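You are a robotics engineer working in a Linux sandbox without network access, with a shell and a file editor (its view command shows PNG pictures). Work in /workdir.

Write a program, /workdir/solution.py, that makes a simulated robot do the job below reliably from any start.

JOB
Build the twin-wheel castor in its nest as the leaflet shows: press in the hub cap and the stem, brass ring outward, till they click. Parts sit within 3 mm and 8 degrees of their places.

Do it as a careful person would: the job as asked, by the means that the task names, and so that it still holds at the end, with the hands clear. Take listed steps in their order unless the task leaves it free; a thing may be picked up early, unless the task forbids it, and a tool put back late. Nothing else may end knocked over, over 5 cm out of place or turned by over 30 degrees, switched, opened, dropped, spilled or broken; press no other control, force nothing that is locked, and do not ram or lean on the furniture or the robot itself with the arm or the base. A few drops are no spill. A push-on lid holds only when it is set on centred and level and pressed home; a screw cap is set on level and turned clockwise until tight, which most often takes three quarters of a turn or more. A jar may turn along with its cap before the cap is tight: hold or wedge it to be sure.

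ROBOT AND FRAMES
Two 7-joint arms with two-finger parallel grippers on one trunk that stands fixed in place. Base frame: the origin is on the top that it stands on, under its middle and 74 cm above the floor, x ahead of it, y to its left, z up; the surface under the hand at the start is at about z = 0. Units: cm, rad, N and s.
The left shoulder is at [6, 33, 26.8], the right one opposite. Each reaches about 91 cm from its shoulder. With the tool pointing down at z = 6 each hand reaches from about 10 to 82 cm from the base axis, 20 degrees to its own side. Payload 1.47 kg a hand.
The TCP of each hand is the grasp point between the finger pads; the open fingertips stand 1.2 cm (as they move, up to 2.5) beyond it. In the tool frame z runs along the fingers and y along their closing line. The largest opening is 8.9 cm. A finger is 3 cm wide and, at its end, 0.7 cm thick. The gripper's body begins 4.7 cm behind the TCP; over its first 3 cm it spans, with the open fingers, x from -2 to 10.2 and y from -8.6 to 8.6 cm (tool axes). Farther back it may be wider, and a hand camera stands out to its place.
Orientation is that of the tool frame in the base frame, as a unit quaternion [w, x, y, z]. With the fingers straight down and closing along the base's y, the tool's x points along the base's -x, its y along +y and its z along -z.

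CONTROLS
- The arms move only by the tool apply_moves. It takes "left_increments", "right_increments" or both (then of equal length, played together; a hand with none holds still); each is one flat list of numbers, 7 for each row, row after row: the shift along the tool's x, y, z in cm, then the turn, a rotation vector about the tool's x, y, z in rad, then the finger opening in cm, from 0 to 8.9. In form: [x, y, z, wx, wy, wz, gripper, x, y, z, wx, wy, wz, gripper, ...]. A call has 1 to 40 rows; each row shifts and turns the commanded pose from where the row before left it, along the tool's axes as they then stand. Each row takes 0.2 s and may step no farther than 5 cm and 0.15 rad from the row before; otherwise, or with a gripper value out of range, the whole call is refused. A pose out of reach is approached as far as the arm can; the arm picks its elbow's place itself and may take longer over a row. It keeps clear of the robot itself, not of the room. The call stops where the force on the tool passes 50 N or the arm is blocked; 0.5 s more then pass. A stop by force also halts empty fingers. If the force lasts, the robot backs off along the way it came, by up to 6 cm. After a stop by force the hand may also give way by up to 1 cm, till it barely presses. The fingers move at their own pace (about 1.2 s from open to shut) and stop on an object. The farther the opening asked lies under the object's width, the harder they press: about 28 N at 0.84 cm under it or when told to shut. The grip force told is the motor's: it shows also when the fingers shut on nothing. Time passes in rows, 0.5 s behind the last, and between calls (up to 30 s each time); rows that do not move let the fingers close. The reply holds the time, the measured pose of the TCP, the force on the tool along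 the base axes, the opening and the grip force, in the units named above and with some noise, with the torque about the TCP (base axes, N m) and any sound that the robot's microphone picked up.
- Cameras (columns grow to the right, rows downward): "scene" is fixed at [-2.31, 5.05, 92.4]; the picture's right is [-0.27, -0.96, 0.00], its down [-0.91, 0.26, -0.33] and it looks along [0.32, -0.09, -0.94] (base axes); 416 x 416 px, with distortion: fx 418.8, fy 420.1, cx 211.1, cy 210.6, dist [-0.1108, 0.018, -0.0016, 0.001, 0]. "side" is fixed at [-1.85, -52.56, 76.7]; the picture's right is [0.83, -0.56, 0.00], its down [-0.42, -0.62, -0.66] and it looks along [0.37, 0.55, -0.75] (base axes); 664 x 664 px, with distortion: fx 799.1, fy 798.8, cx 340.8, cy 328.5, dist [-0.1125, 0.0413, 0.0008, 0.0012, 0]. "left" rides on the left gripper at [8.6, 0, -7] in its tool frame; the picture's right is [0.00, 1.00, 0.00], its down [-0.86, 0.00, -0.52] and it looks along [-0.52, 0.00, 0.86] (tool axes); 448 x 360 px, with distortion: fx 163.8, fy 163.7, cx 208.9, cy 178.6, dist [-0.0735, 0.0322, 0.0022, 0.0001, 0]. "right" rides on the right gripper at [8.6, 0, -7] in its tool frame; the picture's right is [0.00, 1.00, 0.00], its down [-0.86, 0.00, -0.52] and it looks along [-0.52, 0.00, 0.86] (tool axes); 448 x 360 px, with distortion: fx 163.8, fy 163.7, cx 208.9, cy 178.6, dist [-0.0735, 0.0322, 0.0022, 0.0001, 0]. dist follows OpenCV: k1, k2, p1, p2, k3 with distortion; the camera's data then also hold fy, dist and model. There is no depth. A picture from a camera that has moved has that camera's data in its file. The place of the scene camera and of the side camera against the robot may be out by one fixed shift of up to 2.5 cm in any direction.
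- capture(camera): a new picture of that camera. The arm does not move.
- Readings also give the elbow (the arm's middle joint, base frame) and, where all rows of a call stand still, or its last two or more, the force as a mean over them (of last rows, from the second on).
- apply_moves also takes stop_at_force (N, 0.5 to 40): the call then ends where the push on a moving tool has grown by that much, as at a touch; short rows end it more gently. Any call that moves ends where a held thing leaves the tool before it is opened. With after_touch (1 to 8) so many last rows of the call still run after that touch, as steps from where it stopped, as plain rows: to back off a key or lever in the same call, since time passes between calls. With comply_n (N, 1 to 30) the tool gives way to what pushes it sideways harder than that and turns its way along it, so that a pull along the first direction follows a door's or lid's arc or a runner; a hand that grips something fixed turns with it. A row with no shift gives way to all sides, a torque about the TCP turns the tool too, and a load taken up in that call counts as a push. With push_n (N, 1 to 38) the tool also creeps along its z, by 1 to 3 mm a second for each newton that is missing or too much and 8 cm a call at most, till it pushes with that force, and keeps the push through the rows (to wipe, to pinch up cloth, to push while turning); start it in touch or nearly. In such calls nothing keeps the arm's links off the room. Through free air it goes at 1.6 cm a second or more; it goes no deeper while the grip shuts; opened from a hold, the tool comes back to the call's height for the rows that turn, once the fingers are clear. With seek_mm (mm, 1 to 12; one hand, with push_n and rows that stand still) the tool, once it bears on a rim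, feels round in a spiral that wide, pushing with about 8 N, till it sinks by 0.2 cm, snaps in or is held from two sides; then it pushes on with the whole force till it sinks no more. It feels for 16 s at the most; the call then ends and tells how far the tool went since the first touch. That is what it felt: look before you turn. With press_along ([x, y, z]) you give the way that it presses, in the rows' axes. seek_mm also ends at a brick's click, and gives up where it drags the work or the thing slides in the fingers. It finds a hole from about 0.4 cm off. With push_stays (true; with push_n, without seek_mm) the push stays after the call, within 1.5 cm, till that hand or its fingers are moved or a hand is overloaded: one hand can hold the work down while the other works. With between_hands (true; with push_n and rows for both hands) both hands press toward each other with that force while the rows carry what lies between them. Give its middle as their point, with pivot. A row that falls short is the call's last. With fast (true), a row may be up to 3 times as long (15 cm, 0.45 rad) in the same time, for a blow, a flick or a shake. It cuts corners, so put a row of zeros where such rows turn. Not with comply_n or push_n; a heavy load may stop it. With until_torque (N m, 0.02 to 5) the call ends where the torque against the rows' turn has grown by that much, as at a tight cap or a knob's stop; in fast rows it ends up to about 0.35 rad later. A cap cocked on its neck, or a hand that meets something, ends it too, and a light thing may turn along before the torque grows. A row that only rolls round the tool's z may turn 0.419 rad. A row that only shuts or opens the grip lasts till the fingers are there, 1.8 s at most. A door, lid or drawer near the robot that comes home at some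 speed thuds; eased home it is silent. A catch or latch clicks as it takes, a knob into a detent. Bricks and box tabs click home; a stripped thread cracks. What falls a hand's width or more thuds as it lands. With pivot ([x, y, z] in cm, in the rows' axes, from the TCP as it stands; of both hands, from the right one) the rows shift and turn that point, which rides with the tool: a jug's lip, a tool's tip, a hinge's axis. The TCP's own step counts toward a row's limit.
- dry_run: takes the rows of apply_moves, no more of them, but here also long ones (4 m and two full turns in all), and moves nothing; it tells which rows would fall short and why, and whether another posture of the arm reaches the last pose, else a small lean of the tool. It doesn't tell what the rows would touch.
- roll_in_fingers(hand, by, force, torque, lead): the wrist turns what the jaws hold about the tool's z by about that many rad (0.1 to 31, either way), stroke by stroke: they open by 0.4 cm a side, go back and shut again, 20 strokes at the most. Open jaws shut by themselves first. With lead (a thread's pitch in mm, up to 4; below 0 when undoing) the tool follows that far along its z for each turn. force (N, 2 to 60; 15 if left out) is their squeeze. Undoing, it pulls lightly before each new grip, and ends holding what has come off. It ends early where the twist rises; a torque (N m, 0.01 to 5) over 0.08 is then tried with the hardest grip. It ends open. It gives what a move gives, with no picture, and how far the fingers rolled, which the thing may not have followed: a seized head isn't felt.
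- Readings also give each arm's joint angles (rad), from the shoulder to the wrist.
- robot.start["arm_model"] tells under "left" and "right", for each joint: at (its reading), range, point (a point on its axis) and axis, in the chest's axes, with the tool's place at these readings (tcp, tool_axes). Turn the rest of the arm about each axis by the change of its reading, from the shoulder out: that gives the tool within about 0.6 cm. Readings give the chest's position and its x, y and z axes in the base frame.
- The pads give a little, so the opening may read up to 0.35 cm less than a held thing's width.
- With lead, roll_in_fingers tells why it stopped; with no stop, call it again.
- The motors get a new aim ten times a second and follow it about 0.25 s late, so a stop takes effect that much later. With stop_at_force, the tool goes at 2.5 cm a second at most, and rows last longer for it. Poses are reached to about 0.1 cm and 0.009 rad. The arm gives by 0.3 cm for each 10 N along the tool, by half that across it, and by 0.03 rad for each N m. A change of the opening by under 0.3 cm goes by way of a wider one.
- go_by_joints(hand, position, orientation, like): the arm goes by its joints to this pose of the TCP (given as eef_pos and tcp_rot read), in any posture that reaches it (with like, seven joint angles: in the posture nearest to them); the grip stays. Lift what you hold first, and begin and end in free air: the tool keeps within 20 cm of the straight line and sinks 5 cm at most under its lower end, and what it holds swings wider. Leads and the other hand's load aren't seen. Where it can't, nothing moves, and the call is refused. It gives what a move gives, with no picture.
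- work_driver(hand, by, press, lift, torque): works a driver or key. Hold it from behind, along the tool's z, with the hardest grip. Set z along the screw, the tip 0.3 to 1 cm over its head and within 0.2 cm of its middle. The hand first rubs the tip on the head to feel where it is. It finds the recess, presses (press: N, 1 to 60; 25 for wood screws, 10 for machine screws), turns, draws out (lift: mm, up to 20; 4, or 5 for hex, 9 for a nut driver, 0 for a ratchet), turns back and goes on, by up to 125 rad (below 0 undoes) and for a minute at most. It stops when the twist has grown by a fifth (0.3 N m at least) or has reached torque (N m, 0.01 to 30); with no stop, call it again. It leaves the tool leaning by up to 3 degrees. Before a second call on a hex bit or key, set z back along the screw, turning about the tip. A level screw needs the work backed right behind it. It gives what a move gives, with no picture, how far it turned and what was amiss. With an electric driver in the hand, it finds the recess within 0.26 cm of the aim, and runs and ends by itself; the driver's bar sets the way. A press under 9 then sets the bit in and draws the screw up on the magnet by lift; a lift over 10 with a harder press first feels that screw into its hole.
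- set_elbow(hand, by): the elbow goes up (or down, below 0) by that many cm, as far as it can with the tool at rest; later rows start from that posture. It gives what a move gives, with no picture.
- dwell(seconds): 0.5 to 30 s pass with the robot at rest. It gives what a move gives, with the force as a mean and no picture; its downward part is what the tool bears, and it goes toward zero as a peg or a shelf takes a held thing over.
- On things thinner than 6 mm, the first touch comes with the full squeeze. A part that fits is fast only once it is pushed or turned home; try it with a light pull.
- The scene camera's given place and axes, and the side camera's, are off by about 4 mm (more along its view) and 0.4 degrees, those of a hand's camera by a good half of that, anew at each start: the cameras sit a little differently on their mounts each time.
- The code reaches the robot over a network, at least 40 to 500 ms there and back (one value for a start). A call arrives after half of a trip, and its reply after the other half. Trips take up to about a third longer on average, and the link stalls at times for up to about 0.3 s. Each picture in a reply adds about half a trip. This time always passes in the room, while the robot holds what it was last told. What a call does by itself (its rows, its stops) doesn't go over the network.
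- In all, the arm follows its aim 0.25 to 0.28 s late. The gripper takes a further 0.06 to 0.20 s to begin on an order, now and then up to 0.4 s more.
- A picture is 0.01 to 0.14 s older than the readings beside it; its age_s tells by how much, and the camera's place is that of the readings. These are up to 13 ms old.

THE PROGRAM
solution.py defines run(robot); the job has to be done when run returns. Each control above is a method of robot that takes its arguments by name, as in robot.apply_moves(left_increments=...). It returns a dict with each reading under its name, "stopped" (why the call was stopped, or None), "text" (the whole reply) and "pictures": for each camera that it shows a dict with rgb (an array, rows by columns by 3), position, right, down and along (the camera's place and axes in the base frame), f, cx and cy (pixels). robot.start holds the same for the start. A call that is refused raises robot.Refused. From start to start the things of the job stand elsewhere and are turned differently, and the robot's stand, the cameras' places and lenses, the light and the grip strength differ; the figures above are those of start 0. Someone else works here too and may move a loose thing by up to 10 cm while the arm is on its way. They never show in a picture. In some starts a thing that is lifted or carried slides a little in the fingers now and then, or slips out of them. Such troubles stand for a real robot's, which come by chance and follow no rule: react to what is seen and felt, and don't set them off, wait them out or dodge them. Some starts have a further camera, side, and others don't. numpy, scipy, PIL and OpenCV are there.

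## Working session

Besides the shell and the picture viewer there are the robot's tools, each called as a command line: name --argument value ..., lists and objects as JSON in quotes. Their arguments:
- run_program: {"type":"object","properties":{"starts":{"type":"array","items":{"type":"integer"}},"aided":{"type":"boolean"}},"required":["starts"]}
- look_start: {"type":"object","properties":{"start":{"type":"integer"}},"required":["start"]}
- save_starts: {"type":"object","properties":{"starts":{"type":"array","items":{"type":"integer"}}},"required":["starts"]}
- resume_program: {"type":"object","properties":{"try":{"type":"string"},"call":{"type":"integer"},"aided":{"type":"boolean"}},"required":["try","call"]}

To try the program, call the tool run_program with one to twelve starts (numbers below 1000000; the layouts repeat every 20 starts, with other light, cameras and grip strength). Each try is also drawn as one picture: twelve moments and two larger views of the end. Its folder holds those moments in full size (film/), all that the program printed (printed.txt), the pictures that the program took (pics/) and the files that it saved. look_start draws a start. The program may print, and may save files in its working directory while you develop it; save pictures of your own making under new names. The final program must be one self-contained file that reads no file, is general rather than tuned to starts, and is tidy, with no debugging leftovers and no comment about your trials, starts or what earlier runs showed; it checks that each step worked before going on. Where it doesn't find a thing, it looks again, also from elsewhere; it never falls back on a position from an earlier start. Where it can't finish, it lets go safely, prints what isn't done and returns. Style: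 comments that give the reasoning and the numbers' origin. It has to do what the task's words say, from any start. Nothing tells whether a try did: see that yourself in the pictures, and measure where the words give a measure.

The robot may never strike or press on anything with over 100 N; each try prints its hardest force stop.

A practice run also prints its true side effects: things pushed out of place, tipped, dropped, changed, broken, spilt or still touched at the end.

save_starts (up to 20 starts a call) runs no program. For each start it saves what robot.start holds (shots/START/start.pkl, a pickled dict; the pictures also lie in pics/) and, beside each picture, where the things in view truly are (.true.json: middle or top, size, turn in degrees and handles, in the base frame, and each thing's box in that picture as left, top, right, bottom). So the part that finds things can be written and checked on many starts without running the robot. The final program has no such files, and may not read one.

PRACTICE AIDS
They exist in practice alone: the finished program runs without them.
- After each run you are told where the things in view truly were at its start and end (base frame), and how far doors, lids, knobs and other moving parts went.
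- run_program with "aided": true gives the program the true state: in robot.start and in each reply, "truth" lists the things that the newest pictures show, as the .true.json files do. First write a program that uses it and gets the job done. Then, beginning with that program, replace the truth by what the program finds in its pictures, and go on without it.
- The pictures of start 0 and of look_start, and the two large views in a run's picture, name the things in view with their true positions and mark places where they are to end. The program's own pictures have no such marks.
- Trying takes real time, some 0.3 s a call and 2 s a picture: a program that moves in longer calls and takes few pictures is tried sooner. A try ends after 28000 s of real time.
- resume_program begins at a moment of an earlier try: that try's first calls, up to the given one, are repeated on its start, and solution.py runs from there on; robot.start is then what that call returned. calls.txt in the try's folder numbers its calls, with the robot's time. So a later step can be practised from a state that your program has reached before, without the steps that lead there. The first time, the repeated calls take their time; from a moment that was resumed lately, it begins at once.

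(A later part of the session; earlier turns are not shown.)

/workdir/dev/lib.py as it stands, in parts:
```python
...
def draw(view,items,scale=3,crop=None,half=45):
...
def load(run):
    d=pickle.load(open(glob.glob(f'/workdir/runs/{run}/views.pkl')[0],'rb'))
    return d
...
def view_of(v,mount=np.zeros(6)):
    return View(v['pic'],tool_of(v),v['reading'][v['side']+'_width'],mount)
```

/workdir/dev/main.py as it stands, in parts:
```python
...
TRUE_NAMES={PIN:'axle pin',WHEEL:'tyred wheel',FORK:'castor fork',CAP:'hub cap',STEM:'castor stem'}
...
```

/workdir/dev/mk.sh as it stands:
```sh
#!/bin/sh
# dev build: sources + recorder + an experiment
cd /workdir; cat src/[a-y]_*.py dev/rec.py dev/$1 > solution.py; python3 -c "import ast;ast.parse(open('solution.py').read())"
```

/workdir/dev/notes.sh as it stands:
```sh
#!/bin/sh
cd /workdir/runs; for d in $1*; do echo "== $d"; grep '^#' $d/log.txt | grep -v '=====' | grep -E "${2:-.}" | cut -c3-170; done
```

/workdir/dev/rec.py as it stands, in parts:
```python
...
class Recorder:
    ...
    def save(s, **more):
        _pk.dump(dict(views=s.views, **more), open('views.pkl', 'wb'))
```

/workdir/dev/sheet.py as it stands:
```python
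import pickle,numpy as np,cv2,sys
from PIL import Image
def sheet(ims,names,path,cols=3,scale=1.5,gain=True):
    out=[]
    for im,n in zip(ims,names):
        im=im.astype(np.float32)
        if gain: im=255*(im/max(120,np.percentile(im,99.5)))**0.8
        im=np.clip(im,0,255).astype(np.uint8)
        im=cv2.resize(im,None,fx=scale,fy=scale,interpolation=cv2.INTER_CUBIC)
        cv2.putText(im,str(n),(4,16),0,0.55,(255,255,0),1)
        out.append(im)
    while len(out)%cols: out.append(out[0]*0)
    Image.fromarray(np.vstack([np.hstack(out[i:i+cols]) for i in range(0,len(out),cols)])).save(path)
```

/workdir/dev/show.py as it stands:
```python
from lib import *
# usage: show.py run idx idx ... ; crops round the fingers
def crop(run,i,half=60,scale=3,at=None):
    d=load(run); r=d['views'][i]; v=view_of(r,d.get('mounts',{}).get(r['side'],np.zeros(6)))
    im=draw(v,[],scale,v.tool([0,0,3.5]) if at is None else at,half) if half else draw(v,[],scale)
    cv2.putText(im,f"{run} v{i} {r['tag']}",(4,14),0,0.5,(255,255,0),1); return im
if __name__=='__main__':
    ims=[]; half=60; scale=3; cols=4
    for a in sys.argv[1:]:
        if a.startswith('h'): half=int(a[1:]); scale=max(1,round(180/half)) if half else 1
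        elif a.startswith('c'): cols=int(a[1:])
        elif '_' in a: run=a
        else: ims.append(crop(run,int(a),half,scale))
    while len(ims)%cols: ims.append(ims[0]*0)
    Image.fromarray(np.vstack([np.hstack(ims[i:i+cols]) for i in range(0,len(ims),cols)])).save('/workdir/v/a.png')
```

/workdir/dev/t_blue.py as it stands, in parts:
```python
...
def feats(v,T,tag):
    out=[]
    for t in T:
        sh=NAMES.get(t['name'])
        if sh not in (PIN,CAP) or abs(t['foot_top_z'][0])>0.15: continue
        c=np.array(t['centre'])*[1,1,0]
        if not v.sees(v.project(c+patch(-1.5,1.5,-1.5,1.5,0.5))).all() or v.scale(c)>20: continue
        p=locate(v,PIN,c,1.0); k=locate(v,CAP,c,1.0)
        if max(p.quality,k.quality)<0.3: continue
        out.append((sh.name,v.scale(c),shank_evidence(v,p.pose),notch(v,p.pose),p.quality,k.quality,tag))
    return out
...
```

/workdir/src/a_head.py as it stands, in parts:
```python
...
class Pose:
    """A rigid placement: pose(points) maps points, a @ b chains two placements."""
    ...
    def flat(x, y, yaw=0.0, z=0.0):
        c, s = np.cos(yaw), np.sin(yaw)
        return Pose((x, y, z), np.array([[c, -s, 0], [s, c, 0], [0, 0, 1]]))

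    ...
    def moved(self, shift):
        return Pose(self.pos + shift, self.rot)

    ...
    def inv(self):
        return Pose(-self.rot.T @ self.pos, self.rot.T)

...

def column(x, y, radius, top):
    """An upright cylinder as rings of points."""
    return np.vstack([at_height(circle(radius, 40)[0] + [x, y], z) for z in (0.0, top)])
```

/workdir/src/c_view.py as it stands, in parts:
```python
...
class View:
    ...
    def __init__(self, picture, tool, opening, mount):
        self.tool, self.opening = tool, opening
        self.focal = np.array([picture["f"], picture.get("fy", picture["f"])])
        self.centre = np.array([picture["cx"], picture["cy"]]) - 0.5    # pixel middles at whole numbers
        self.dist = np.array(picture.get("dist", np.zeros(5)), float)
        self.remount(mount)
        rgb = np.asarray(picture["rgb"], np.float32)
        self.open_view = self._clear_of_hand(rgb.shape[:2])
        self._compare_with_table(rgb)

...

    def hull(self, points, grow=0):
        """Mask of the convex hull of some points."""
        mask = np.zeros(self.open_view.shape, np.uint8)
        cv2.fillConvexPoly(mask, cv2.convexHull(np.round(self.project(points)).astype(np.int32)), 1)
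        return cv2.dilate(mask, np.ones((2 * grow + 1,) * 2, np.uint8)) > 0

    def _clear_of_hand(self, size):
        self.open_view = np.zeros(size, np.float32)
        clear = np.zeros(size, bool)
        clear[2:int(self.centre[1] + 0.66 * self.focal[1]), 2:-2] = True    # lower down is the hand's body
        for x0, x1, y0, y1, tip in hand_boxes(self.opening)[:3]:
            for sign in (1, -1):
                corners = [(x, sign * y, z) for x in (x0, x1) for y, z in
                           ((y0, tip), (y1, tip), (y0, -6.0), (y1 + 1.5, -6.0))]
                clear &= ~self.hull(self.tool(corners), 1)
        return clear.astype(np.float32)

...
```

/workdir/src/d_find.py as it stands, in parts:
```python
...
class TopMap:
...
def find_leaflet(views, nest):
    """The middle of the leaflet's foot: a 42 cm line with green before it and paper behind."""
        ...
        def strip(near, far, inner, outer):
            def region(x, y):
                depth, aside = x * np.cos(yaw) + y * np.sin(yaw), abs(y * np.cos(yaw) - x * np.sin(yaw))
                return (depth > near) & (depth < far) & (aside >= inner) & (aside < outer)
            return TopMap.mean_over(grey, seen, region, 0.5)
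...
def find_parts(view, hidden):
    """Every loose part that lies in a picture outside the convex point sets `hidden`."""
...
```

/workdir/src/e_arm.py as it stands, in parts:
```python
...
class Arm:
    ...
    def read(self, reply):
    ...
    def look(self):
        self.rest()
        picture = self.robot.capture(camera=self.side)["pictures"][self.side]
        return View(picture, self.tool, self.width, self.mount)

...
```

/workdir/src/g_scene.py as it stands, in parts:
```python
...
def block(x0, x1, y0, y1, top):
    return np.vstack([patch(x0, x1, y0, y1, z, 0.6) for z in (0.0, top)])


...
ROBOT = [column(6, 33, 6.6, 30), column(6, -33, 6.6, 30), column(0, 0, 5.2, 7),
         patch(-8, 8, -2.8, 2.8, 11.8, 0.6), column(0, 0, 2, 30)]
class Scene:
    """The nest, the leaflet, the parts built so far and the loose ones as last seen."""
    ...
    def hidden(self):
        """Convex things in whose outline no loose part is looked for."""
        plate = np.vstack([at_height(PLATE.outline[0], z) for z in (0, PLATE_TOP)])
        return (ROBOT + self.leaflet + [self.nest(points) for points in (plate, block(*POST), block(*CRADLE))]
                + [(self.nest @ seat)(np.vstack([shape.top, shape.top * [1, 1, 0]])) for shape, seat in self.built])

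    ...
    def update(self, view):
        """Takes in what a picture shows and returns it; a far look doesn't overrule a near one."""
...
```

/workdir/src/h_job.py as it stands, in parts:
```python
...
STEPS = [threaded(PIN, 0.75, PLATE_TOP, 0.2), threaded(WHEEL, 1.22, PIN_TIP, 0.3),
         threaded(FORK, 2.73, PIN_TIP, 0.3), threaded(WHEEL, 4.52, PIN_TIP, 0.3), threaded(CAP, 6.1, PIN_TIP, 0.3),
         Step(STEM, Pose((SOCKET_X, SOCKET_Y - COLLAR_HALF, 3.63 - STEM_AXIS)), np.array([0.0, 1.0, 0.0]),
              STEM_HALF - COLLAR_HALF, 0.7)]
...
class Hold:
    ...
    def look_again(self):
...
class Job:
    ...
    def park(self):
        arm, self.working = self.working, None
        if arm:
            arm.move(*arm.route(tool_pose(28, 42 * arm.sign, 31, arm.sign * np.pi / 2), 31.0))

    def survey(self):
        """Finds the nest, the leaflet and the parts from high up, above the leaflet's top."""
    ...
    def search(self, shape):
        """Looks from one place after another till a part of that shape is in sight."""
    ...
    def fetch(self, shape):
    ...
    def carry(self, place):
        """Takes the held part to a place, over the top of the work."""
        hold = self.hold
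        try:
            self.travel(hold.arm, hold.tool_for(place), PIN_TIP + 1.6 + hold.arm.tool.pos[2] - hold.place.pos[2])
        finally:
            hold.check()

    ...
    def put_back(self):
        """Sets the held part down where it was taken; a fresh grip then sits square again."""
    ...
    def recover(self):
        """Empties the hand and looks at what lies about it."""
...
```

run_program --starts '[0,1,2,3,4,5,6,7,8,9]' --aided true

```text
start 0: the program ran to its end; ended at 356 s after 227 calls; force stops 0; side effects: none; picture: runs/018_start0/film.png
truly, at the start (base frame, cm): axle pin middle [21.0, 4.9, 3.0], turned -33.0 degrees; tyred wheel middle [34.5, 5.7, 0.8], turned 59.0 degrees; tyred wheel middle [35.1, -17.9, 0.8], turned 167.0 degrees; castor fork middle [32.5, 16.7, 0.9], turned 112.0 degrees; hub cap middle [30.0, -29.6, 0.6], turned 143.0 degrees; castor stem middle [28.6, -24.1, 0.7], turned 3.0 degrees; leaflet middle [60.0, 1.8, 13.3], turned -85.0 degrees
truly, at the end (base frame, cm): axle pin middle [32.9, -2.9, 3.7], turned -63.0 degrees; tyred wheel middle [32.9, -2.9, 2.0], turned 58.0 degrees; tyred wheel middle [32.9, -2.9, 5.3], turned -148.0 degrees; castor fork middle [33.4, -4.1, 3.6], turned 97.0 degrees; hub cap middle [32.9, -2.9, 6.7], turned 158.0 degrees; castor stem middle [34.7, -7.6, 3.6], turned 0.0 degrees
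done

start 1: the program ran to its end; ended at 405 s after 255 calls; force stops 0; side effects: none; picture: runs/018_start1/film.png
truly, at the start (base frame, cm): axle pin middle [18.2, 15.8, 3.0], turned 61.0 degrees; tyred wheel middle [42.4, 27.2, 0.8], turned 153.0 degrees; tyred wheel middle [24.2, -8.8, 0.8], turned -25.0 degrees; castor fork middle [33.0, 38.6, 0.9], turned 87.0 degrees; hub cap middle [31.5, 20.7, 0.6], turned -150.0 degrees; castor stem middle [33.9, -6.4, 0.7], turned -12.0 degrees; leaflet middle [58.7, 13.0, 13.3], turned -92.0 degrees
truly, at the end (base frame, cm): axle pin middle [33.0, 12.1, 3.7], turned 11.0 degrees; tyred wheel middle [33.0, 12.1, 5.3], turned 96.0 degrees; tyred wheel middle [32.9, 12.1, 2.0], turned 3.0 degrees; castor fork middle [33.4, 10.9, 3.6], turned 106.0 degrees; hub cap middle [33.0, 12.1, 6.7], turned 137.0 degrees; castor stem middle [34.7, 7.4, 3.6], turned 0.0 degrees
the wheel isn't where it was seen
the fingers shut at 0.0 cm, not on the hub cap
done

start 2: the program ran to its end; ended at 336 s after 222 calls; force stops 0; side effects: none; picture: runs/018_start2/film.png
truly, at the start (base frame, cm): axle pin middle [16.7, 4.3, 3.0], turned 138.0 degrees; tyred wheel middle [33.8, 18.2, 0.8], turned 133.0 degrees; tyred wheel middle [10.5, -9.8, 0.8], turned -178.0 degrees; castor fork middle [17.0, 17.7, 0.9], turned 117.0 degrees; hub cap middle [21.6, -13.7, 0.6], turned 59.0 degrees; castor stem middle [10.0, -18.5, 0.7], turned -33.0 degrees; leaflet middle [49.8, -8.5, 13.3], turned -87.0 degrees
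truly, at the end (base frame, cm): axle pin middle [23.0, -2.9, 3.7], turned 106.0 degrees; tyred wheel middle [22.9, -2.9, 2.0], turned 58.0 degrees; tyred wheel middle [22.9, -2.9, 5.3], turned -166.0 degrees; castor fork middle [23.5, -4.1, 3.6], turned 100.0 degrees; hub cap middle [23.0, -2.9, 6.7], turned 72.0 degrees; castor stem middle [24.8, -7.6, 3.6], turned 1.0 degrees
done

start 3: the program ran to its end; ended at 286 s after 170 calls; force stops 0; side effects: none; picture: runs/018_start3/film.png
truly, at the start (base frame, cm): axle pin middle [20.7, 18.6, 3.0], turned 61.0 degrees; tyred wheel middle [41.0, 4.7, 0.8], turned 147.0 degrees; tyred wheel middle [21.5, 6.8, 0.8], turned -139.0 degrees; castor fork middle [38.7, 22.2, 0.9], turned 74.0 degrees; hub cap middle [38.9, -16.0, 0.6], turned 51.0 degrees; castor stem middle [37.4, -6.3, 0.7], turned -43.0 degrees; leaflet middle [56.3, 11.9, 13.3], turned -91.0 degrees
truly, at the end (base frame, cm): axle pin middle [33.1, 2.1, 3.7], turned 15.0 degrees; tyred wheel middle [33.1, 2.0, 5.3], turned -124.0 degrees; tyred wheel middle [33.1, 2.0, 2.0], turned -169.0 degrees; castor fork middle [33.6, 0.8, 3.7], turned 129.0 degrees; hub cap middle [33.1, 2.0, 6.7], turned 111.0 degrees; castor stem middle [37.4, -6.3, 0.7], turned -43.0 degrees; leaflet middle [56.3, 11.9, 13.3], turned -91.0 degrees
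there is no room to take the stem

start 4: the program ran to its end; ended at 468 s after 238 calls; force stops 0; side effects: none; picture: runs/018_start4/film.png
truly, at the start (base frame, cm): axle pin middle [21.1, -4.3, 3.0], turned 140.0 degrees; tyred wheel middle [19.8, 11.4, 0.8], turned -20.0 degrees; tyred wheel middle [38.6, 11.8, 0.8], turned 124.0 degrees; castor fork middle [31.9, 27.9, 0.9], turned 109.0 degrees; hub cap middle [22.1, -24.2, 0.6], turned -29.0 degrees; castor stem middle [26.9, -17.0, 0.7], turned 22.0 degrees; leaflet middle [55.0, -1.4, 13.3], turned -85.0 degrees
truly, at the end (base frame, cm): axle pin middle [32.9, 2.1, 3.7], turned 146.0 degrees; tyred wheel middle [32.9, 2.1, 2.0], turned -51.0 degrees; tyred wheel middle [32.9, 2.1, 5.3], turned 152.0 degrees; castor fork middle [33.4, 0.9, 3.6], turned 101.0 degrees; hub cap middle [32.9, 2.1, 6.7], turned 7.0 degrees; castor stem middle [34.7, -2.6, 3.6], turned 0.0 degrees
the fingers shut at 0.0 cm, not on the hub cap
done

start 5: the program ran to its end; ended at 129 s after 80 calls; force stops 0; side effects: none; picture: runs/018_start5/film.png
truly, at the start (base frame, cm): axle pin middle [41.7, 11.9, 3.0], turned -123.0 degrees; tyred wheel middle [20.4, 18.6, 0.8], turned -86.0 degrees; tyred wheel middle [32.6, -33.6, 0.8], turned -11.0 degrees; castor fork middle [34.5, 21.0, 0.9], turned 95.0 degrees; hub cap middle [42.4, -12.9, 0.6], turned 178.0 degrees; castor stem middle [23.3, -18.0, 0.7], turned -20.0 degrees; leaflet middle [55.6, 8.0, 13.3], turned -90.0 degrees
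truly, at the end (base frame, cm): axle pin middle [41.7, 11.9, 3.0], turned -123.0 degrees; tyred wheel middle [20.4, 18.6, 0.8], turned -86.0 degrees; tyred wheel middle [32.6, -33.6, 0.8], turned -11.0 degrees; castor fork middle [34.5, 21.0, 0.9], turned 95.0 degrees; hub cap middle [42.4, -12.9, 0.6], turned 178.0 degrees; castor stem middle [23.3, -18.0, 0.7], turned -20.0 degrees; leaflet middle [55.6, 8.0, 13.3], turned -90.0 degrees
the axle pin isn't where it was seen
the axle pin isn't where it was seen
the axle pin isn't where it was seen
the axle pin isn't where it was seen
the axle pin isn't where it was seen

start 6: the program ran to its end; ended at 304 s after 153 calls; force stops 0; side effects: none; picture: runs/018_start6/film.png
truly, at the start (base frame, cm): axle pin middle [19.3, 11.6, 3.0], turned -122.0 degrees; tyred wheel middle [25.8, 15.5, 0.8], turned -2.0 degrees; tyred wheel middle [23.3, -4.6, 0.8], turned -89.0 degrees; castor fork middle [24.6, 30.6, 0.9], turned 110.0 degrees; hub cap middle [36.5, 3.8, 0.6], turned -60.0 degrees; castor stem middle [35.5, -4.5, 0.7], turned 24.0 degrees; leaflet middle [58.0, 7.6, 13.3], turned -78.0 degrees
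truly, at the end (base frame, cm): axle pin middle [33.1, 12.0, 3.7], turned -138.0 degrees; tyred wheel middle [33.1, 12.0, 2.0], turned -93.0 degrees; tyred wheel middle [33.1, 12.0, 5.3], turned -59.0 degrees; castor fork middle [33.6, 10.8, 3.7], turned 126.0 degrees; hub cap middle [36.5, 3.8, 0.6], turned -60.0 degrees; castor stem middle [35.5, -4.5, 0.7], turned 24.0 degrees; leaflet middle [58.0, 7.6, 13.3], turned -78.0 degrees
there is no room to take the hub cap

start 7: the program ran to its end; ended at 247 s after 163 calls; force stops 0; side effects: none; picture: runs/018_start7/film.png
truly, at the start (base frame, cm): axle pin middle [18.6, 10.9, 3.0], turned 27.0 degrees; tyred wheel middle [23.6, 17.8, 0.8], turned 47.0 degrees; tyred wheel middle [22.2, -14.4, 0.8], turned 36.0 degrees; castor fork middle [19.2, 31.0, 0.9], turned 111.0 degrees; hub cap middle [11.6, 11.9, 0.6], turned -65.0 degrees; castor stem middle [27.6, -2.2, 0.7], turned 1.0 degrees; leaflet middle [50.0, -3.0, 13.3], turned -72.0 degrees
truly, at the end (base frame, cm): axle pin middle [28.0, 6.9, 3.7], turned -13.0 degrees; tyred wheel middle [28.0, 7.0, 2.0], turned 0.0 degrees; tyred wheel middle [22.2, -14.4, 0.8], turned 36.0 degrees; castor fork middle [19.2, 31.0, 0.9], turned 111.0 degrees; hub cap middle [11.6, 11.9, 0.6], turned -65.0 degrees; castor stem middle [27.6, -2.2, 0.7], turned 1.0 degrees
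the wheel isn't where it was seen
the fork isn't where it was seen
the fork isn't where it was seen
the fork isn't where it was seen
the fork isn't where it was seen
the fork isn't where it was seen

start 8: the program ran to its end; ended at 421 s after 261 calls; force stops 0; side effects: none; picture: runs/018_start8/film.png
truly, at the start (base frame, cm): axle pin middle [36.2, 10.8, 3.0], turned -118.0 degrees; tyred wheel middle [26.1, -7.6, 0.8], turned 25.0 degrees; tyred wheel middle [26.7, -17.8, 0.8], turned -83.0 degrees; castor fork middle [36.6, 21.6, 0.9], turned 135.0 degrees; hub cap middle [18.8, 0.0, 0.6], turned 49.0 degrees; castor stem middle [33.9, -9.9, 0.7], turned -2.0 degrees; leaflet middle [56.8, -4.5, 13.3], turned -88.0 degrees
truly, at the end (base frame, cm): axle pin middle [33.0, 2.1, 3.7], turned -170.0 degrees; tyred wheel middle [33.0, 2.0, 2.0], turned 0.0 degrees; tyred wheel middle [33.0, 2.0, 5.3], turned -82.0 degrees; castor fork middle [33.4, 0.9, 3.6], turned 95.0 degrees; hub cap middle [33.0, 2.1, 6.7], turned 31.0 degrees; castor stem middle [34.7, -2.6, 3.6], turned 0.0 degrees
the axle pin isn't where it was seen
the fingers shut at 0.02 cm, not on the wheel
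done

start 9: the program ran to its end; ended at 355 s after 169 calls; force stops 0; side effects: none; picture: runs/018_start9/film.png
truly, at the start (base frame, cm): axle pin middle [23.7, 5.3, 3.0], turned -81.0 degrees; tyred wheel middle [19.0, 19.9, 0.8], turned 21.0 degrees; tyred wheel middle [25.2, -3.0, 0.8], turned -131.0 degrees; castor fork middle [28.5, 22.3, 0.9], turned 135.0 degrees; hub cap middle [35.4, -26.3, 0.6], turned 81.0 degrees; castor stem middle [25.8, -15.3, 0.7], turned -32.0 degrees; leaflet middle [53.6, -2.4, 13.3], turned -74.0 degrees
truly, at the end (base frame, cm): axle pin middle [33.0, 1.9, 3.7], turned -101.0 degrees; tyred wheel middle [19.0, 19.9, 0.8], turned 21.0 degrees; tyred wheel middle [33.0, 1.9, 2.0], turned 139.0 degrees; castor fork middle [41.4, 23.3, 0.9], turned 26.0 degrees; hub cap middle [35.4, -26.3, 0.6], turned 81.0 degrees; castor stem middle [25.8, -15.3, 0.7], turned -32.0 degrees
the fork slipped out of the fingers
the fork isn't where it was seen
the fork isn't to be found
```

```bash
cd /workdir; dev/notes.sh 018 'inhand' | awk '/==/{print;next}{print}' | sed 's/inhand //; s/tilt/t/' | python3 -c "
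import sys,re
for l in sys.stdin:
    m=re.search(r'\[(.*?)\] t (\S+) sag (\S+) (\S+)',l)
    if not m: print(l.strip()); continue
    v=[float(x) for x in m[1].split()]
    if max(map(abs,v))>0.14 or abs(float(m[3]))>0.1 or float(m[4])<0.6: print('  ',l.strip())
"; dev/notes.sh 018 '^# hop [1-9]|snap at|TROUBLE' | cut -c1-70
```

```text
== 018_start0
   axle pin [-0.02  0.04 -0.05] t 0 sag 0.12 0.59 w 0.8
   stem [ 0.06 -0.03  0.  ] t 90 sag 0.25 0.53 w 1.07
   stem [ 0.04  0.02 -0.02] t 90 sag 0.22 0.33 w 1.07
== 018_start1
== 018_start2
   axle pin [ 0.01 -0.02 -0.05] t 0 sag 0.23 0.86 w 0.8
   stem [ 0.02  0.01 -0.02] t 90 sag 0.01 0.53 w 1.11
== 018_start3
== 018_start4
   fork [-0.09 -0.03  0.13] t 94 sag 0.87 0.27 w 4.82
   stem [ 0.09  0.02 -0.01] t 90 sag 0.0 0.53 w 1.09
   stem [ 0.09  0.   -0.06] t 90 sag 0.0 0.4 w 1.09
== 018_start5
== 018_start6
   axle pin [ 0.04 -0.03 -0.05] t 0 sag 0.14 1.0 w 0.81
== 018_start7
   axle pin [0.07 0.03 0.15] t 0 sag 0.27 1.0 w 0.79
== 018_start8
   stem [-0.02  0.02 -0.04] t 90 sag 0.1 0.0 w 1.09
== 018_start9
== 018_start0
snap at 7.2 [0.07 0.1  6.09]
hop 1 [ 0.03 -0.49  0.01] [-0.2 -1.1 -1.3] False False
snap at 5.0 [ 1.69 -4.58  2.83]
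== 018_start1
TROUBLE the wheel isn't where it was seen
TROUBLE the fingers shut at 0.0 cm, not on the hub cap
snap at 8.3 [ 0.11 -0.07  6.08]
snap at 3.3 [ 1.79 -4.51  2.98]
== 018_start2
snap at 10.3 [0.06 0.13 6.1 ]
snap at 5.3 [ 1.84 -4.55  2.94]
== 018_start3
snap at 9.7 [0.07 0.11 6.1 ]
TROUBLE there is no room to take the stem
== 018_start4
TROUBLE the fingers shut at 0.0 cm, not on the hub cap
snap at 7.4 [0.07 0.09 6.1 ]
hop 1 [-0.13 -0.54 -0.03] [ 1.1 -1.1 -0.7] False False
snap at 6.3 [ 1.76 -4.63  2.96]
== 018_start5
TROUBLE the axle pin isn't where it was seen
TROUBLE the axle pin isn't where it was seen
TROUBLE the axle pin isn't where it was seen
TROUBLE the axle pin isn't where it was seen
TROUBLE the axle pin isn't where it was seen
== 018_start6
hop 1 [-0.02 -0.09  0.03] [-0.4 -0.8 -0.2] True False
TROUBLE there is no room to take the hub cap
== 018_start7
TROUBLE the wheel isn't where it was seen
TROUBLE the fork isn't where it was seen
TROUBLE the fork isn't where it was seen
TROUBLE the fork isn't where it was seen
TROUBLE the fork isn't where it was seen
TROUBLE the fork isn't where it was seen
== 018_start8
TROUBLE the axle pin isn't where it was seen
TROUBLE the fingers shut at 0.02 cm, not on the wheel
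snap at 8.4 [0.12 0.01 6.1 ]
snap at 4.0 [ 1.9  -4.5   2.98]
== 018_start9
TROUBLE the fork slipped out of the fingers
TROUBLE the fork isn't where it was seen
TROUBLE the fork isn't to be found
```

```bash
cd /workdir; for s in 5 7 9 1 4 8; do echo == $s; grep -B1 'TROUBLE' runs/018_start$s/log.txt | grep -o 'view [0-9]*\|TROUBLE.*\| t[0-9.]* p[^]]*]' | tr '\n' ' ' | cut -c1-420; echo; done; cd dev; python3 - <<'E'
from lib import *
for s,name in ((1,'hub cap'),(4,'hub cap'),(8,'tyred wheel'),(9,'castor fork')):
    d=load(f'018_start{s}'); last=None; print('==',s)
    for i,v in enumerate(d['views']):
        T=sorted((t['centre'],t['tilt']) for t in v['truth'] or [] if t['name']==name)
        if T and T!=last: print(i,v['reading']['time_s'],T); last=T
E
```

```text
== 5
view 8 TROUBLE the axle pin isn't where it was seen view 11 TROUBLE the axle pin isn't where it was seen view 14 TROUBLE the axle pin isn't where it was seen view 17 TROUBLE the axle pin isn't where it was seen view 20 TROUBLE the axle pin isn't where it was seen 

== 7
view 12 TROUBLE the wheel isn't where it was seen view 18 TROUBLE the fork isn't where it was seen view 22 TROUBLE the fork isn't where it was seen view 26 TROUBLE the fork isn't where it was seen view 30 TROUBLE the fork isn't where it was seen view 34 TROUBLE the fork isn't where it was seen 

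== 9
 t160.7 p[32.15, 6.16, 10.67] TROUBLE the fork slipped out of the fingers view 32 TROUBLE the fork isn't where it was seen view 42 TROUBLE the fork isn't to be found 

== 1
view 12 TROUBLE the wheel isn't where it was seen  t284.1 p[31.44, 20.65, 2.74] TROUBLE the fingers shut at 0.0 cm, not on the hub cap 

== 4
 t342.7 p[22.11, -24.16, 2.79] TROUBLE the fingers shut at 0.0 cm, not on the hub cap 

== 8
view 8 TROUBLE the axle pin isn't where it was seen  t162.7 p[26.16, -7.62, 2.62] TROUBLE the fingers shut at 0.02 cm, not on the wheel 

== 1
0 8.7 [([31.5, 20.7, 0.6], 0)]
33 288.4 [([28.8, 29.5, 0.6], 0)]
37 322.5 [([28.8, 29.4, 0.6], 0)]
38 327.7 [([33.0, 12.0, 8.6], 0)]
39 344.0 [([33.1, 11.9, 6.7], 0)]
43 399.7 [([33.0, 12.1, 6.7], 0)]
== 4
0 9.9 [([22.1, -24.2, 0.6], 0)]
32 348.1 [([27.5, -27.3, 0.6], 0)]
35 375.9 [([33.0, 2.0, 8.5], 0)]
36 398.2 [([33.1, 2.0, 6.7], 0)]
40 436.3 [([33.0, 2.1, 6.7], 0)]
41 461.9 [([32.9, 2.1, 6.7], 0)]
== 8
0 8.1 [([26.1, -7.6, 0.8], 0), ([26.7, -17.8, 0.8], 0)]
22 166.8 [([21.4, -14.5, 0.8], 0), ([26.7, -17.8, 0.8], 0)]
26 203.9 [([26.7, -17.8, 0.8], 0), ([33.0, 1.9, 8.7], 0)]
27 226.0 [([26.7, -17.8, 0.8], 0), ([32.9, 2.0, 2.0], 0)]
31 276.5 [([26.7, -17.8, 0.8], 0), ([33.0, 1.9, 2.0], 0)]
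33 301.8 [([26.8, -17.8, 0.8], 0), ([33.0, 1.9, 2.0], 0)]
34 306.2 [([32.9, 2.1, 8.8], 0), ([33.0, 1.9, 2.0], 0)]
35 318.0 [([33.0, 2.0, 2.0], 0), ([33.1, 2.0, 5.3], 0)]
39 368.1 [([33.1, 1.9, 5.3], 0), ([33.1, 2.0, 2.0], 0)]
43 415.6 [([33.0, 2.0, 2.0], 0), ([33.0, 2.0, 5.3], 0)]
== 9
0 9.4 [([28.5, 22.3, 0.9], 90)]
17 157.1 [([28.5, 22.2, 0.9], 90)]
18 164.6 [([41.4, 23.3, 0.9], 90)]
```

```bash
cd /workdir/dev; python3 show.py h0 c3 018_start5 8 018_start7 12 18 018_start9 32 018_start1 12 018_start8 8; grep -A6 'took fork' ../runs/018_start9/log.txt | cut -c1-250
```

```text
# took fork left yaw 132 lean 0.0 open 6.8 near-far [-0.09  0.04] q 0.68 0.69 ref [-0.03  0.7 ] w 4.84
89 apply l  12r d[21.27, 3.23, -7.91] g0.0 t160.7 p[32.15, 6.16, 10.67] yaw98.4 z[-0.0, 0.003] F[0.5, -0.5, -0.7] T[0.01, 0.0, 0.02] w0.0 f21.2 j7 -0.65 STOP  the held thing left the tool; the commanded pose is now the
# TROUBLE the fork slipped out of the fingers
90 apply l  3r d[0.0, 0.0, 0.0] g2.0 t162.4 p[32.16, 6.27, 10.62] yaw98.4 z[-0.0, 0.003] F[-0.08, 0.01, 0.07] T[0.01, -0.01, -0.03] w2.01 f0.1 j7 -0.65
91 apply l  1r d[-0.11, -0.03, -1.33] g2.0 t163.3 p[32.15, 6.39, 11.98] yaw99.0 z[-0.002, 0.004] F[-0.6, -0.7, 0.2] T[0.02, 0.0, 0.02] w2.01 f0.0 j7 -0.65
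92 dwell l  t164.6 p[32.17, 6.37, 11.98] yaw99.0 z[-0.002, 0.004] F[0.22, -0.11, -0.14] T[0.0, 0.01, 0.02] w2.01 f0.1 j7 -0.65
93 captu l  | view 18
```

View /workdir/v/a.png

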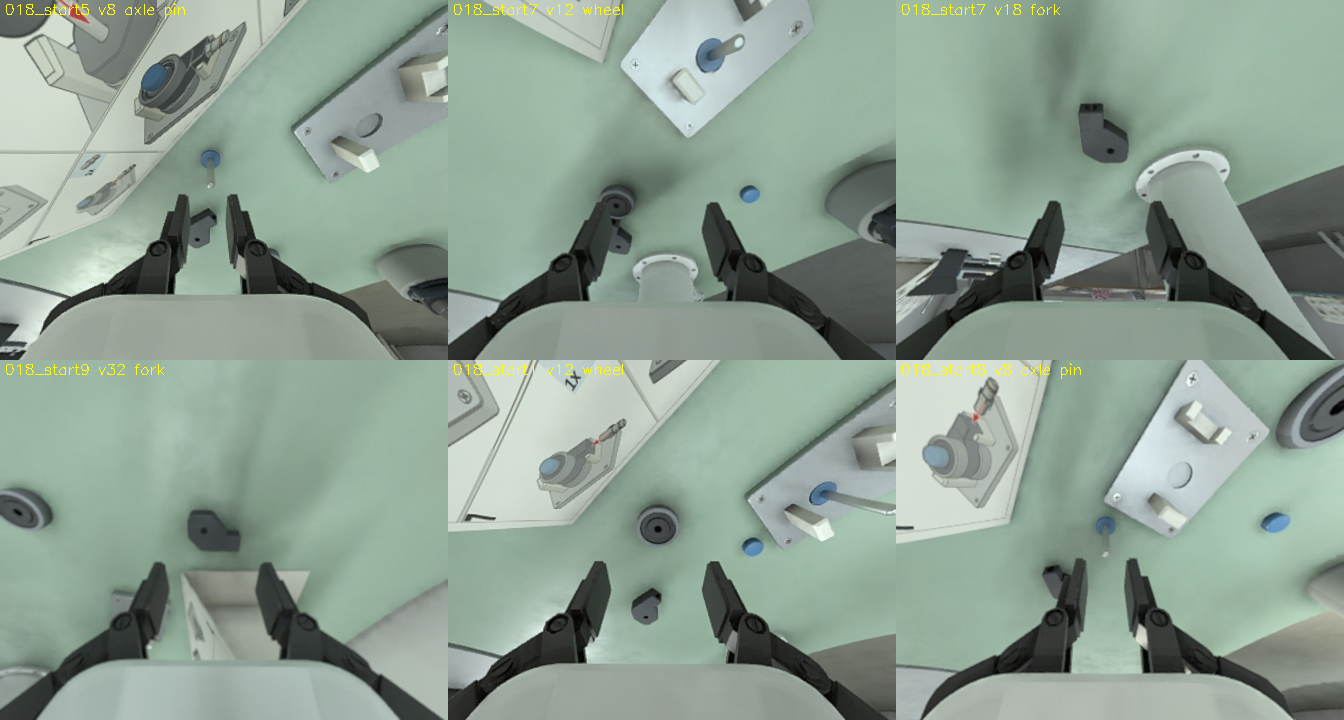

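```bash
cd /workdir/dev; cat > t_mask.py <<'E'
from lib import *
ims=[]
for run,i in (('018_start5',8),('018_start7',18),('018_start1',12)):
    d=load(run); vs=[view_of(r,d['mounts'][r['side']]) for r in d['views'][:2]]
    n=d['nests']['left']; nest=Pose.flat(*n[0][:2],n[1]); sc=Scene(nest,find_leaflet(vs,nest))
    r=d['views'][i]; v=view_of(r,d['mounts'][r['side']]); im=draw(v,[],1)
    for pts in sc.hidden(): m=v.hull(pts); im[m]=im[m]*0.6+np.array([100,0,0])
    im[v.open_view==0]//=2
    ims.append(im); print([(p.shape.name,round(p.quality,2)) for p in find_parts(v,sc.hidden())])
Image.fromarray(np.hstack(ims)).save('/workdir/v/a.png')
E
python3 t_mask.py; cp ../v/a.png ../v/b.png; cd ..; python3 - <<'E'
p='src/c_view.py'; s=open(p).read()
a=s.index("    def hull(self"); b=s.index("    def _clear_of_hand")
s=s[:a]+'''    def hull(self, points, grow=0):
        """Mask of the convex hull of those of the points that lie before the camera."""
        local = self.camera.inv(points)
        local = local[local[:, 2] > 0.5]
        mask = np.zeros(self.rays.shape[:2], np.uint8)
        if len(local):
            # Straight edges are drawn without distortion, and the mask is then bent like the picture.
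            corners = np.round(local[:, :2] / local[:, 2:] * self.focal + self.centre).astype(np.int32)
            canvas = np.zeros(np.add(mask.shape, 60), np.uint8)
            cv2.fillConvexPoly(canvas, cv2.convexHull(corners + 30), 1)
            mask = cv2.remap(canvas, self.rays + 30, None, cv2.INTER_NEAREST)
        return cv2.dilate(mask, np.ones((2 * grow + 1,) * 2, np.uint8)) > 0

'''+s[b:]
s=s.replace('''        self.open_view = self._clear_of_hand(rgb.shape[:2])
''','''        lens = np.array([[self.focal[0], 0, self.centre[0]], [0, self.focal[1], self.centre[1]], [0, 0, 1]])
        pixels = np.float32(np.dstack(np.meshgrid(np.arange(rgb.shape[1]), np.arange(rgb.shape[0]))))
        self.rays = cv2.undistortPoints(pixels.reshape(-1, 1, 2), lens, self.dist, P=lens).reshape(pixels.shape)
        self.open_view = self._clear_of_hand(rgb.shape[:2])
''')
s=s.replace('''        self.open_view = np.zeros(size, np.float32)
        clear''','''        clear''')
open(p,'w').write(s)
p='src/a_head.py'; s=open(p).read()
s=s.replace("for z in (0.0, top)])","for z in np.linspace(0, top, 12)])").replace("\n\n\n\ndef column","\n\n\ndef column")
open(p,'w').write(s)
p='src/g_scene.py'; s=open(p).read()
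s=s.replace('''return (ROBOT + self.leaflet + [self.nest''','''return (ROBOT + [np.vstack([face, face * [1, 1, 0]]) for face in self.leaflet] + [self.nest''')
open(p,'w').write(s)
E
cd dev; python3 t_mask.py; python3 -c "
from PIL import Image; import numpy as np
Image.fromarray(np.vstack([np.array(Image.open('/workdir/v/'+f)) for f in ('b.png','a.png')])).save('/workdir/v/a.png')"
```

```text
[('stem', np.float64(0.33))]
[('fork', np.float64(0.81))]
[('hub cap', np.float64(0.71)), ('fork', np.float64(0.67))]
[('axle pin', np.float64(0.78)), ('stem', np.float64(0.32))]
[('fork', np.float64(0.81))]
[('hub cap', np.float64(0.71)), ('wheel', np.float64(0.72)), ('fork', np.float64(0.67)), ('stem', np.float64(0.31))]
```

View /workdir/v/a.png

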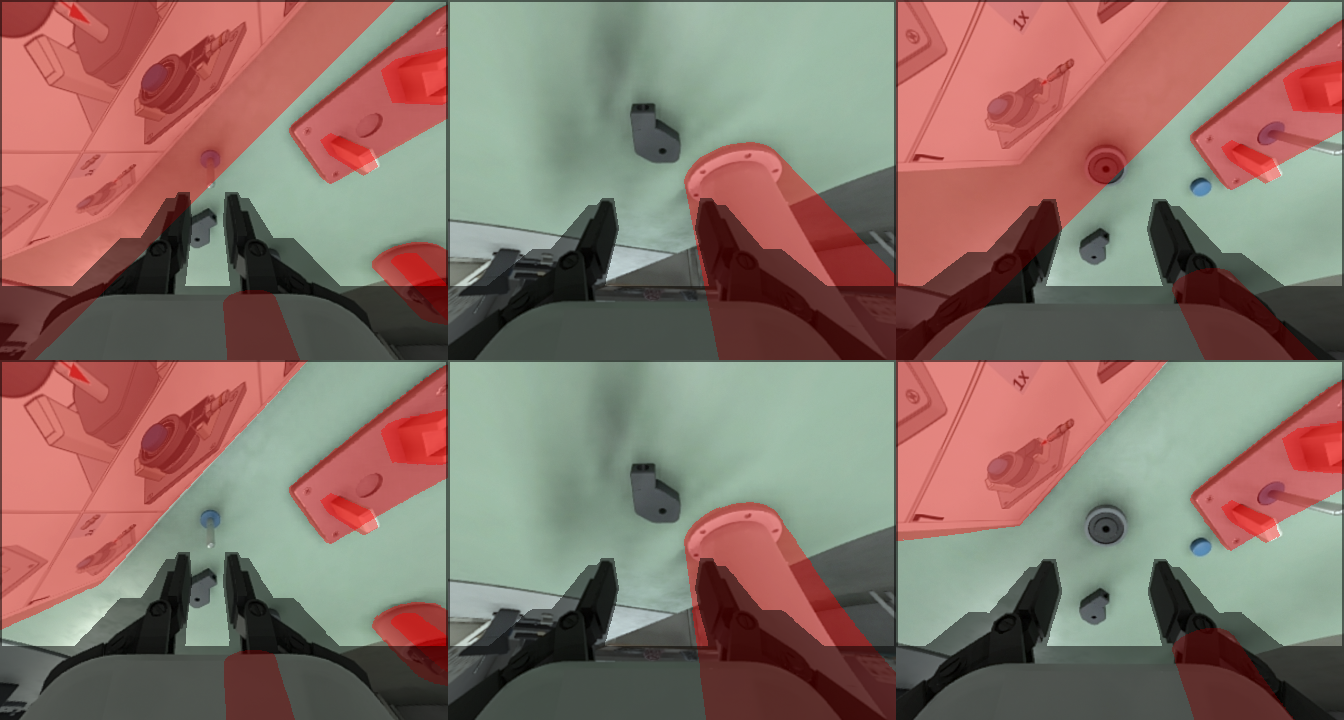

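```bash
cd /workdir; sed -n '/^TRUE_NAMES/,$p' dev/main.py > /tmp/tn.py; cat > dev/x7.py <<'E'

def note(*a): REC.note(*a)
def tag(t): REC.tag = t; REC.note('=====', t)
def run(robot):
    global REC
    REC = Recorder(robot); job = Job(REC); REC.tag = 'survey'
    try: collect(job)
    except Exception: print(_tb.format_exc()[-900:])
    REC.save(mounts={a.side: a.mount for a in job.arms}, nests={a.side: a.nest and (a.nest.pos, a.nest.yaw) for a in job.arms})
def collect(job):
    job.survey(); bad=set()
    for rnd in range(3):
      for step in STEPS:
        if step.shape in bad: continue
        tag(step.shape.name)
        try:
            job.fetch(step.shape)
            job.carry(job.hold.arm.nest @ step.seat.moved(-(step.entry+1.3)*step.way))
            job.hold.look_again()
            job.put_back()
            job.scene.update(job.working.look())
        except Trouble as t:
            note('TROUBLE', t, REC.last['time_s'], job.working and job.working.tool.pos.round(1))
            if 'found' in str(t) or 'room' in str(t): bad.add(step.shape)
            job.recover()
            if 'slipped' in str(t):
                job.park(); REC.side='left'; r=robot_truth(job)
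                note('DROPPED', [(t['centre'],t['tilt'],t['foot_top_z']) for t in r if t['name']==TRUE_NAMES[step.shape]], 'from', job_last(job))
def robot_truth(job): return REC._r.capture(camera='scene').get('truth') or []
def job_last(job): return ''
E
cat /tmp/tn.py >> dev/x7.py; dev/mk.sh x7.py
```

```text
(no output)
```

run_program --starts '[2,4,9,10,13,16]' --aided true

```text
start 2: the program ran to its end; ended at 747 s after 455 calls; force stops 0; side effects: none; picture: runs/019_start2/film.png
truly, at the start (base frame, cm): axle pin middle [16.7, 4.3, 3.0], turned 138.0 degrees; tyred wheel middle [33.8, 18.2, 0.8], turned 133.0 degrees; tyred wheel middle [10.5, -9.8, 0.8], turned -178.0 degrees; castor fork middle [17.0, 17.7, 0.9], turned 117.0 degrees; hub cap middle [21.6, -13.7, 0.6], turned 59.0 degrees; castor stem middle [10.0, -18.5, 0.7], turned -33.0 degrees; leaflet middle [49.8, -8.5, 13.3], turned -87.0 degrees
truly, at the end (base frame, cm): axle pin middle [17.0, 4.2, 3.0], turned 139.0 degrees; tyred wheel middle [33.9, 18.1, 0.8], turned 131.0 degrees; tyred wheel middle [10.5, -9.6, 0.8], turned -178.0 degrees; castor fork middle [14.1, 20.1, 0.9], turned 157.0 degrees; hub cap middle [21.5, -13.7, 0.6], turned 62.0 degrees; castor stem middle [10.2, -20.4, 0.7], turned -25.0 degrees; leaflet middle [49.8, -8.5, 13.3], turned -87.0 degrees

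start 4: the program ran to its end; ended at 944 s after 455 calls; force stops 0; side effects: none; picture: runs/019_start4/film.png
truly, at the start (base frame, cm): axle pin middle [21.1, -4.3, 3.0], turned 140.0 degrees; tyred wheel middle [19.8, 11.4, 0.8], turned -20.0 degrees; tyred wheel middle [38.6, 11.8, 0.8], turned 124.0 degrees; castor fork middle [31.9, 27.9, 0.9], turned 109.0 degrees; hub cap middle [22.1, -24.2, 0.6], turned -29.0 degrees; castor stem middle [26.9, -17.0, 0.7], turned 22.0 degrees; leaflet middle [55.0, -1.4, 13.3], turned -85.0 degrees
truly, at the end (base frame, cm): axle pin middle [29.6, -1.6, 1.8], turned 111.0 degrees; tyred wheel middle [19.7, 11.2, 0.8], turned -25.0 degrees; tyred wheel middle [38.6, 11.7, 0.8], turned 124.0 degrees; castor fork middle [32.1, 27.5, 0.9], turned 110.0 degrees; hub cap middle [22.2, -24.2, 0.6], turned -30.0 degrees; castor stem middle [26.7, -16.2, 0.7], turned 26.0 degrees; leaflet middle [55.0, -1.4, 13.3], turned -85.0 degrees

start 9: the program ran to its end; ended at 810 s after 416 calls; force stops 0; side effects: none; picture: runs/019_start9/film.png
truly, at the start (base frame, cm): axle pin middle [23.7, 5.3, 3.0], turned -81.0 degrees; tyred wheel middle [19.0, 19.9, 0.8], turned 21.0 degrees; tyred wheel middle [25.2, -3.0, 0.8], turned -131.0 degrees; castor fork middle [28.5, 22.3, 0.9], turned 135.0 degrees; hub cap middle [35.4, -26.3, 0.6], turned 81.0 degrees; castor stem middle [25.8, -15.3, 0.7], turned -32.0 degrees; leaflet middle [53.6, -2.4, 13.3], turned -74.0 degrees
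truly, at the end (base frame, cm): axle pin middle [38.9, 2.4, 1.4], turned -95.0 degrees; tyred wheel middle [19.1, 20.0, 0.8], turned 12.0 degrees; tyred wheel middle [25.2, -3.0, 0.8], turned -131.0 degrees; castor fork middle [38.4, 20.8, 0.9], turned 55.0 degrees; hub cap middle [35.4, -26.4, 0.6], turned 80.0 degrees; castor stem middle [26.0, -15.2, 0.7], turned -33.0 degrees; leaflet middle [53.6, -2.4, 13.3], turned -74.0 degrees

start 10: the program ran to its end; ended at 818 s after 446 calls; force stops 0; side effects: none; picture: runs/019_start10/film.png
truly, at the start (base frame, cm): axle pin middle [40.7, 9.2, 3.0], turned 161.0 degrees; tyred wheel middle [42.8, -4.3, 0.8], turned -80.0 degrees; tyred wheel middle [15.8, -7.3, 0.8], turned -128.0 degrees; castor fork middle [29.5, 15.2, 0.9], turned 156.0 degrees; hub cap middle [41.7, -14.0, 0.6], turned 4.0 degrees; castor stem middle [32.8, -23.8, 0.7], turned -9.0 degrees; leaflet middle [59.7, -5.7, 13.3], turned -91.0 degrees
truly, at the end (base frame, cm): axle pin middle [40.8, 9.3, 3.0], turned 161.0 degrees; tyred wheel middle [45.3, 1.1, 0.8], turned -80.0 degrees; tyred wheel middle [15.8, -7.4, 0.8], turned -128.0 degrees; castor fork middle [29.5, 15.2, 0.9], turned 154.0 degrees; hub cap middle [41.7, -14.0, 0.6], turned 4.0 degrees; castor stem middle [32.7, -23.6, 0.7], turned -12.0 degrees; leaflet middle [59.7, -5.7, 13.3], turned -91.0 degrees

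start 13: the program ran to its end; ended at 737 s after 450 calls; force stops 0; side effects: none; picture: runs/019_start13/film.png
truly, at the start (base frame, cm): axle pin middle [26.1, 6.4, 3.0], turned -156.0 degrees; tyred wheel middle [31.6, 26.1, 0.8], turned 91.0 degrees; tyred wheel middle [12.8, 2.8, 0.8], turned 22.0 degrees; castor fork middle [18.8, 41.3, 0.9], turned 152.0 degrees; hub cap middle [37.2, -14.1, 0.6], turned -68.0 degrees; castor stem middle [36.0, -3.4, 0.7], turned -42.0 degrees; leaflet middle [54.3, 23.4, 13.3], turned -75.0 degrees
truly, at the end (base frame, cm): axle pin middle [26.0, 6.4, 3.0], turned -156.0 degrees; tyred wheel middle [31.6, 26.1, 0.8], turned 91.0 degrees; tyred wheel middle [12.1, 8.7, 0.8], turned 21.0 degrees; castor fork middle [18.8, 41.4, 0.9], turned 159.0 degrees; hub cap middle [37.2, -14.0, 0.6], turned -69.0 degrees; castor stem middle [36.3, -3.4, 0.7], turned -40.0 degrees; leaflet middle [54.3, 23.4, 13.3], turned -75.0 degrees

start 16: the program ran to its end; ended at 665 s after 415 calls; force stops 0; side effects: none; picture: runs/019_start16/film.png
truly, at the start (base frame, cm): axle pin middle [41.7, 0.0, 3.0], turned -67.0 degrees; tyred wheel middle [32.0, 10.6, 0.8], turned 178.0 degrees; tyred wheel middle [38.6, -23.2, 0.8], turned 61.0 degrees; castor fork middle [37.1, 24.4, 0.9], turned 90.0 degrees; hub cap middle [23.7, -8.2, 0.6], turned 151.0 degrees; castor stem middle [35.1, -15.6, 0.7], turned 17.0 degrees; leaflet middle [60.6, 2.7, 13.3], turned -78.0 degrees
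truly, at the end (base frame, cm): axle pin middle [41.6, -0.1, 3.0], turned -66.0 degrees; tyred wheel middle [31.4, 10.6, 0.8], turned 172.0 degrees; tyred wheel middle [37.7, -18.6, 0.8], turned 65.0 degrees; castor fork middle [43.6, 28.8, 0.9], turned 90.0 degrees; hub cap middle [23.7, -8.5, 0.6], turned 165.0 degrees; castor stem middle [33.0, -8.7, 0.7], turned -17.0 degrees; leaflet middle [60.6, 2.7, 13.3], turned -78.0 degrees
```

```bash
cd /workdir; cat > dev/inhand.sh <<'E'
#!/bin/sh
/workdir/dev/notes.sh $1 'inhand|TROUBLE|DROPPED' | sed 's/inhand //; s/tilt/t/' | python3 -c "
import sys,re
n=0
for l in sys.stdin:
    m=re.search(r'\[(.*?)\] t (\S+) sag (\S+) (\S+)',l)
    if not m: print(l.strip()); continue
    v=[float(x) for x in m[1].split()]; n+=1
    if max(map(abs,v))>0.14 or abs(float(m[3]))>0.2 or int(m[2])%90 not in (0,1,89): print('  ',n,l.strip())
print(n,'looks')
"
E
chmod +x dev/inhand.sh; dev/inhand.sh 019
```

```text
== 019_start10
TROUBLE the fingers shut at 0.02 cm, not on the wheel 239.5 [42.8 -4.2  2.6]
== 019_start13
TROUBLE the fingers shut at 0.0 cm, not on the wheel 117.2 [13.5  2.5  2.9]
TROUBLE there is no room to take the fork 413.2 [12.2  8.9 12.2]
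== 019_start16
TROUBLE the stem slipped out of the fingers 299.5 [34.6 -7.6  6.7]
DROPPED [([33.0, -8.7, 0.7], 90, [0.0, 1.4])] from
TROUBLE the fingers shut at 0.01 cm, not on the fork 399.5 [37.1 25.3  2.5]
TROUBLE the wheel slipped out of the fingers 429.4 [34.8 -7.  11. ]
DROPPED [([31.3, 10.6, 0.8], 0, [0.0, 1.5]), ([37.7, -18.6, 0.8], 0, [0.0, 1.5])] from
TROUBLE there is no room to take the stem 471.3 [23.7 -8.4 12.1]
== 019_start2
   46 axle pin [ 0.03  0.01 -0.04] t 0 sag 0.22 0.83 w 0.79
TROUBLE the stem slipped out of the fingers 289.4 [ 21.1 -14.   11.3]
DROPPED [([10.0, -20.8, 0.7], 90, [0.0, 1.4])] from
   52 wheel [-0.02 -0.04  0.24] t 0 sag 0.26 0.91 w 4.9
TROUBLE the fork slipped out of the fingers 394.0 [19.3  9.5 10.9]
DROPPED [([14.1, 20.1, 0.9], 90, [0.0, 1.8])] from
   54 hub cap [0.08 0.03 0.25] t 0 sag 0.33 0.86 w 2.36
   56 axle pin [-0.04 -0.06  0.54] t 1 sag 0.4 0.79 w 0.79
== 019_start4
TROUBLE the axle pin slipped out of the fingers 113.0 [32.9  2.  10.6]
DROPPED [([29.6, -1.6, 1.8], 76, [-0.5, 4.2])] from
TROUBLE the axle pin isn't where it was seen 410.6 [27.3 -2.  10.9]
   68 fork [-0.1   0.02  1.54] t 108 sag 1.43 0.38 w 4.85
TROUBLE the axle pin isn't where it was seen 691.6 [27.2 -2.1 10.9]
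   76 stem [-1.11 -0.14  2.32] t 5 sag -0.16 0.0 w 1.08
== 019_start9
TROUBLE the fork slipped out of the fingers 166.0 [32.4  5.4 11. ]
DROPPED [([38.4, 20.8, 0.9], 90, [0.0, 1.8])] from
TROUBLE the axle pin slipped out of the fingers 358.6 [33.1  2.   8.4]
DROPPED [([38.9, 2.4, 1.4], 112, [-1.2, 4.0])] from
TROUBLE the fork isn't where it was seen 473.0 [37.8 20.7 11. ]
TROUBLE there is no room to take the stem 567.5 [ 35.4 -26.5  12. ]
TROUBLE the axle pin isn't to be found 652.5 [36.  37.9 29. ]
TROUBLE the fork isn't where it was seen 718.5 [37.5 20.3 11.1]
87 looks
```

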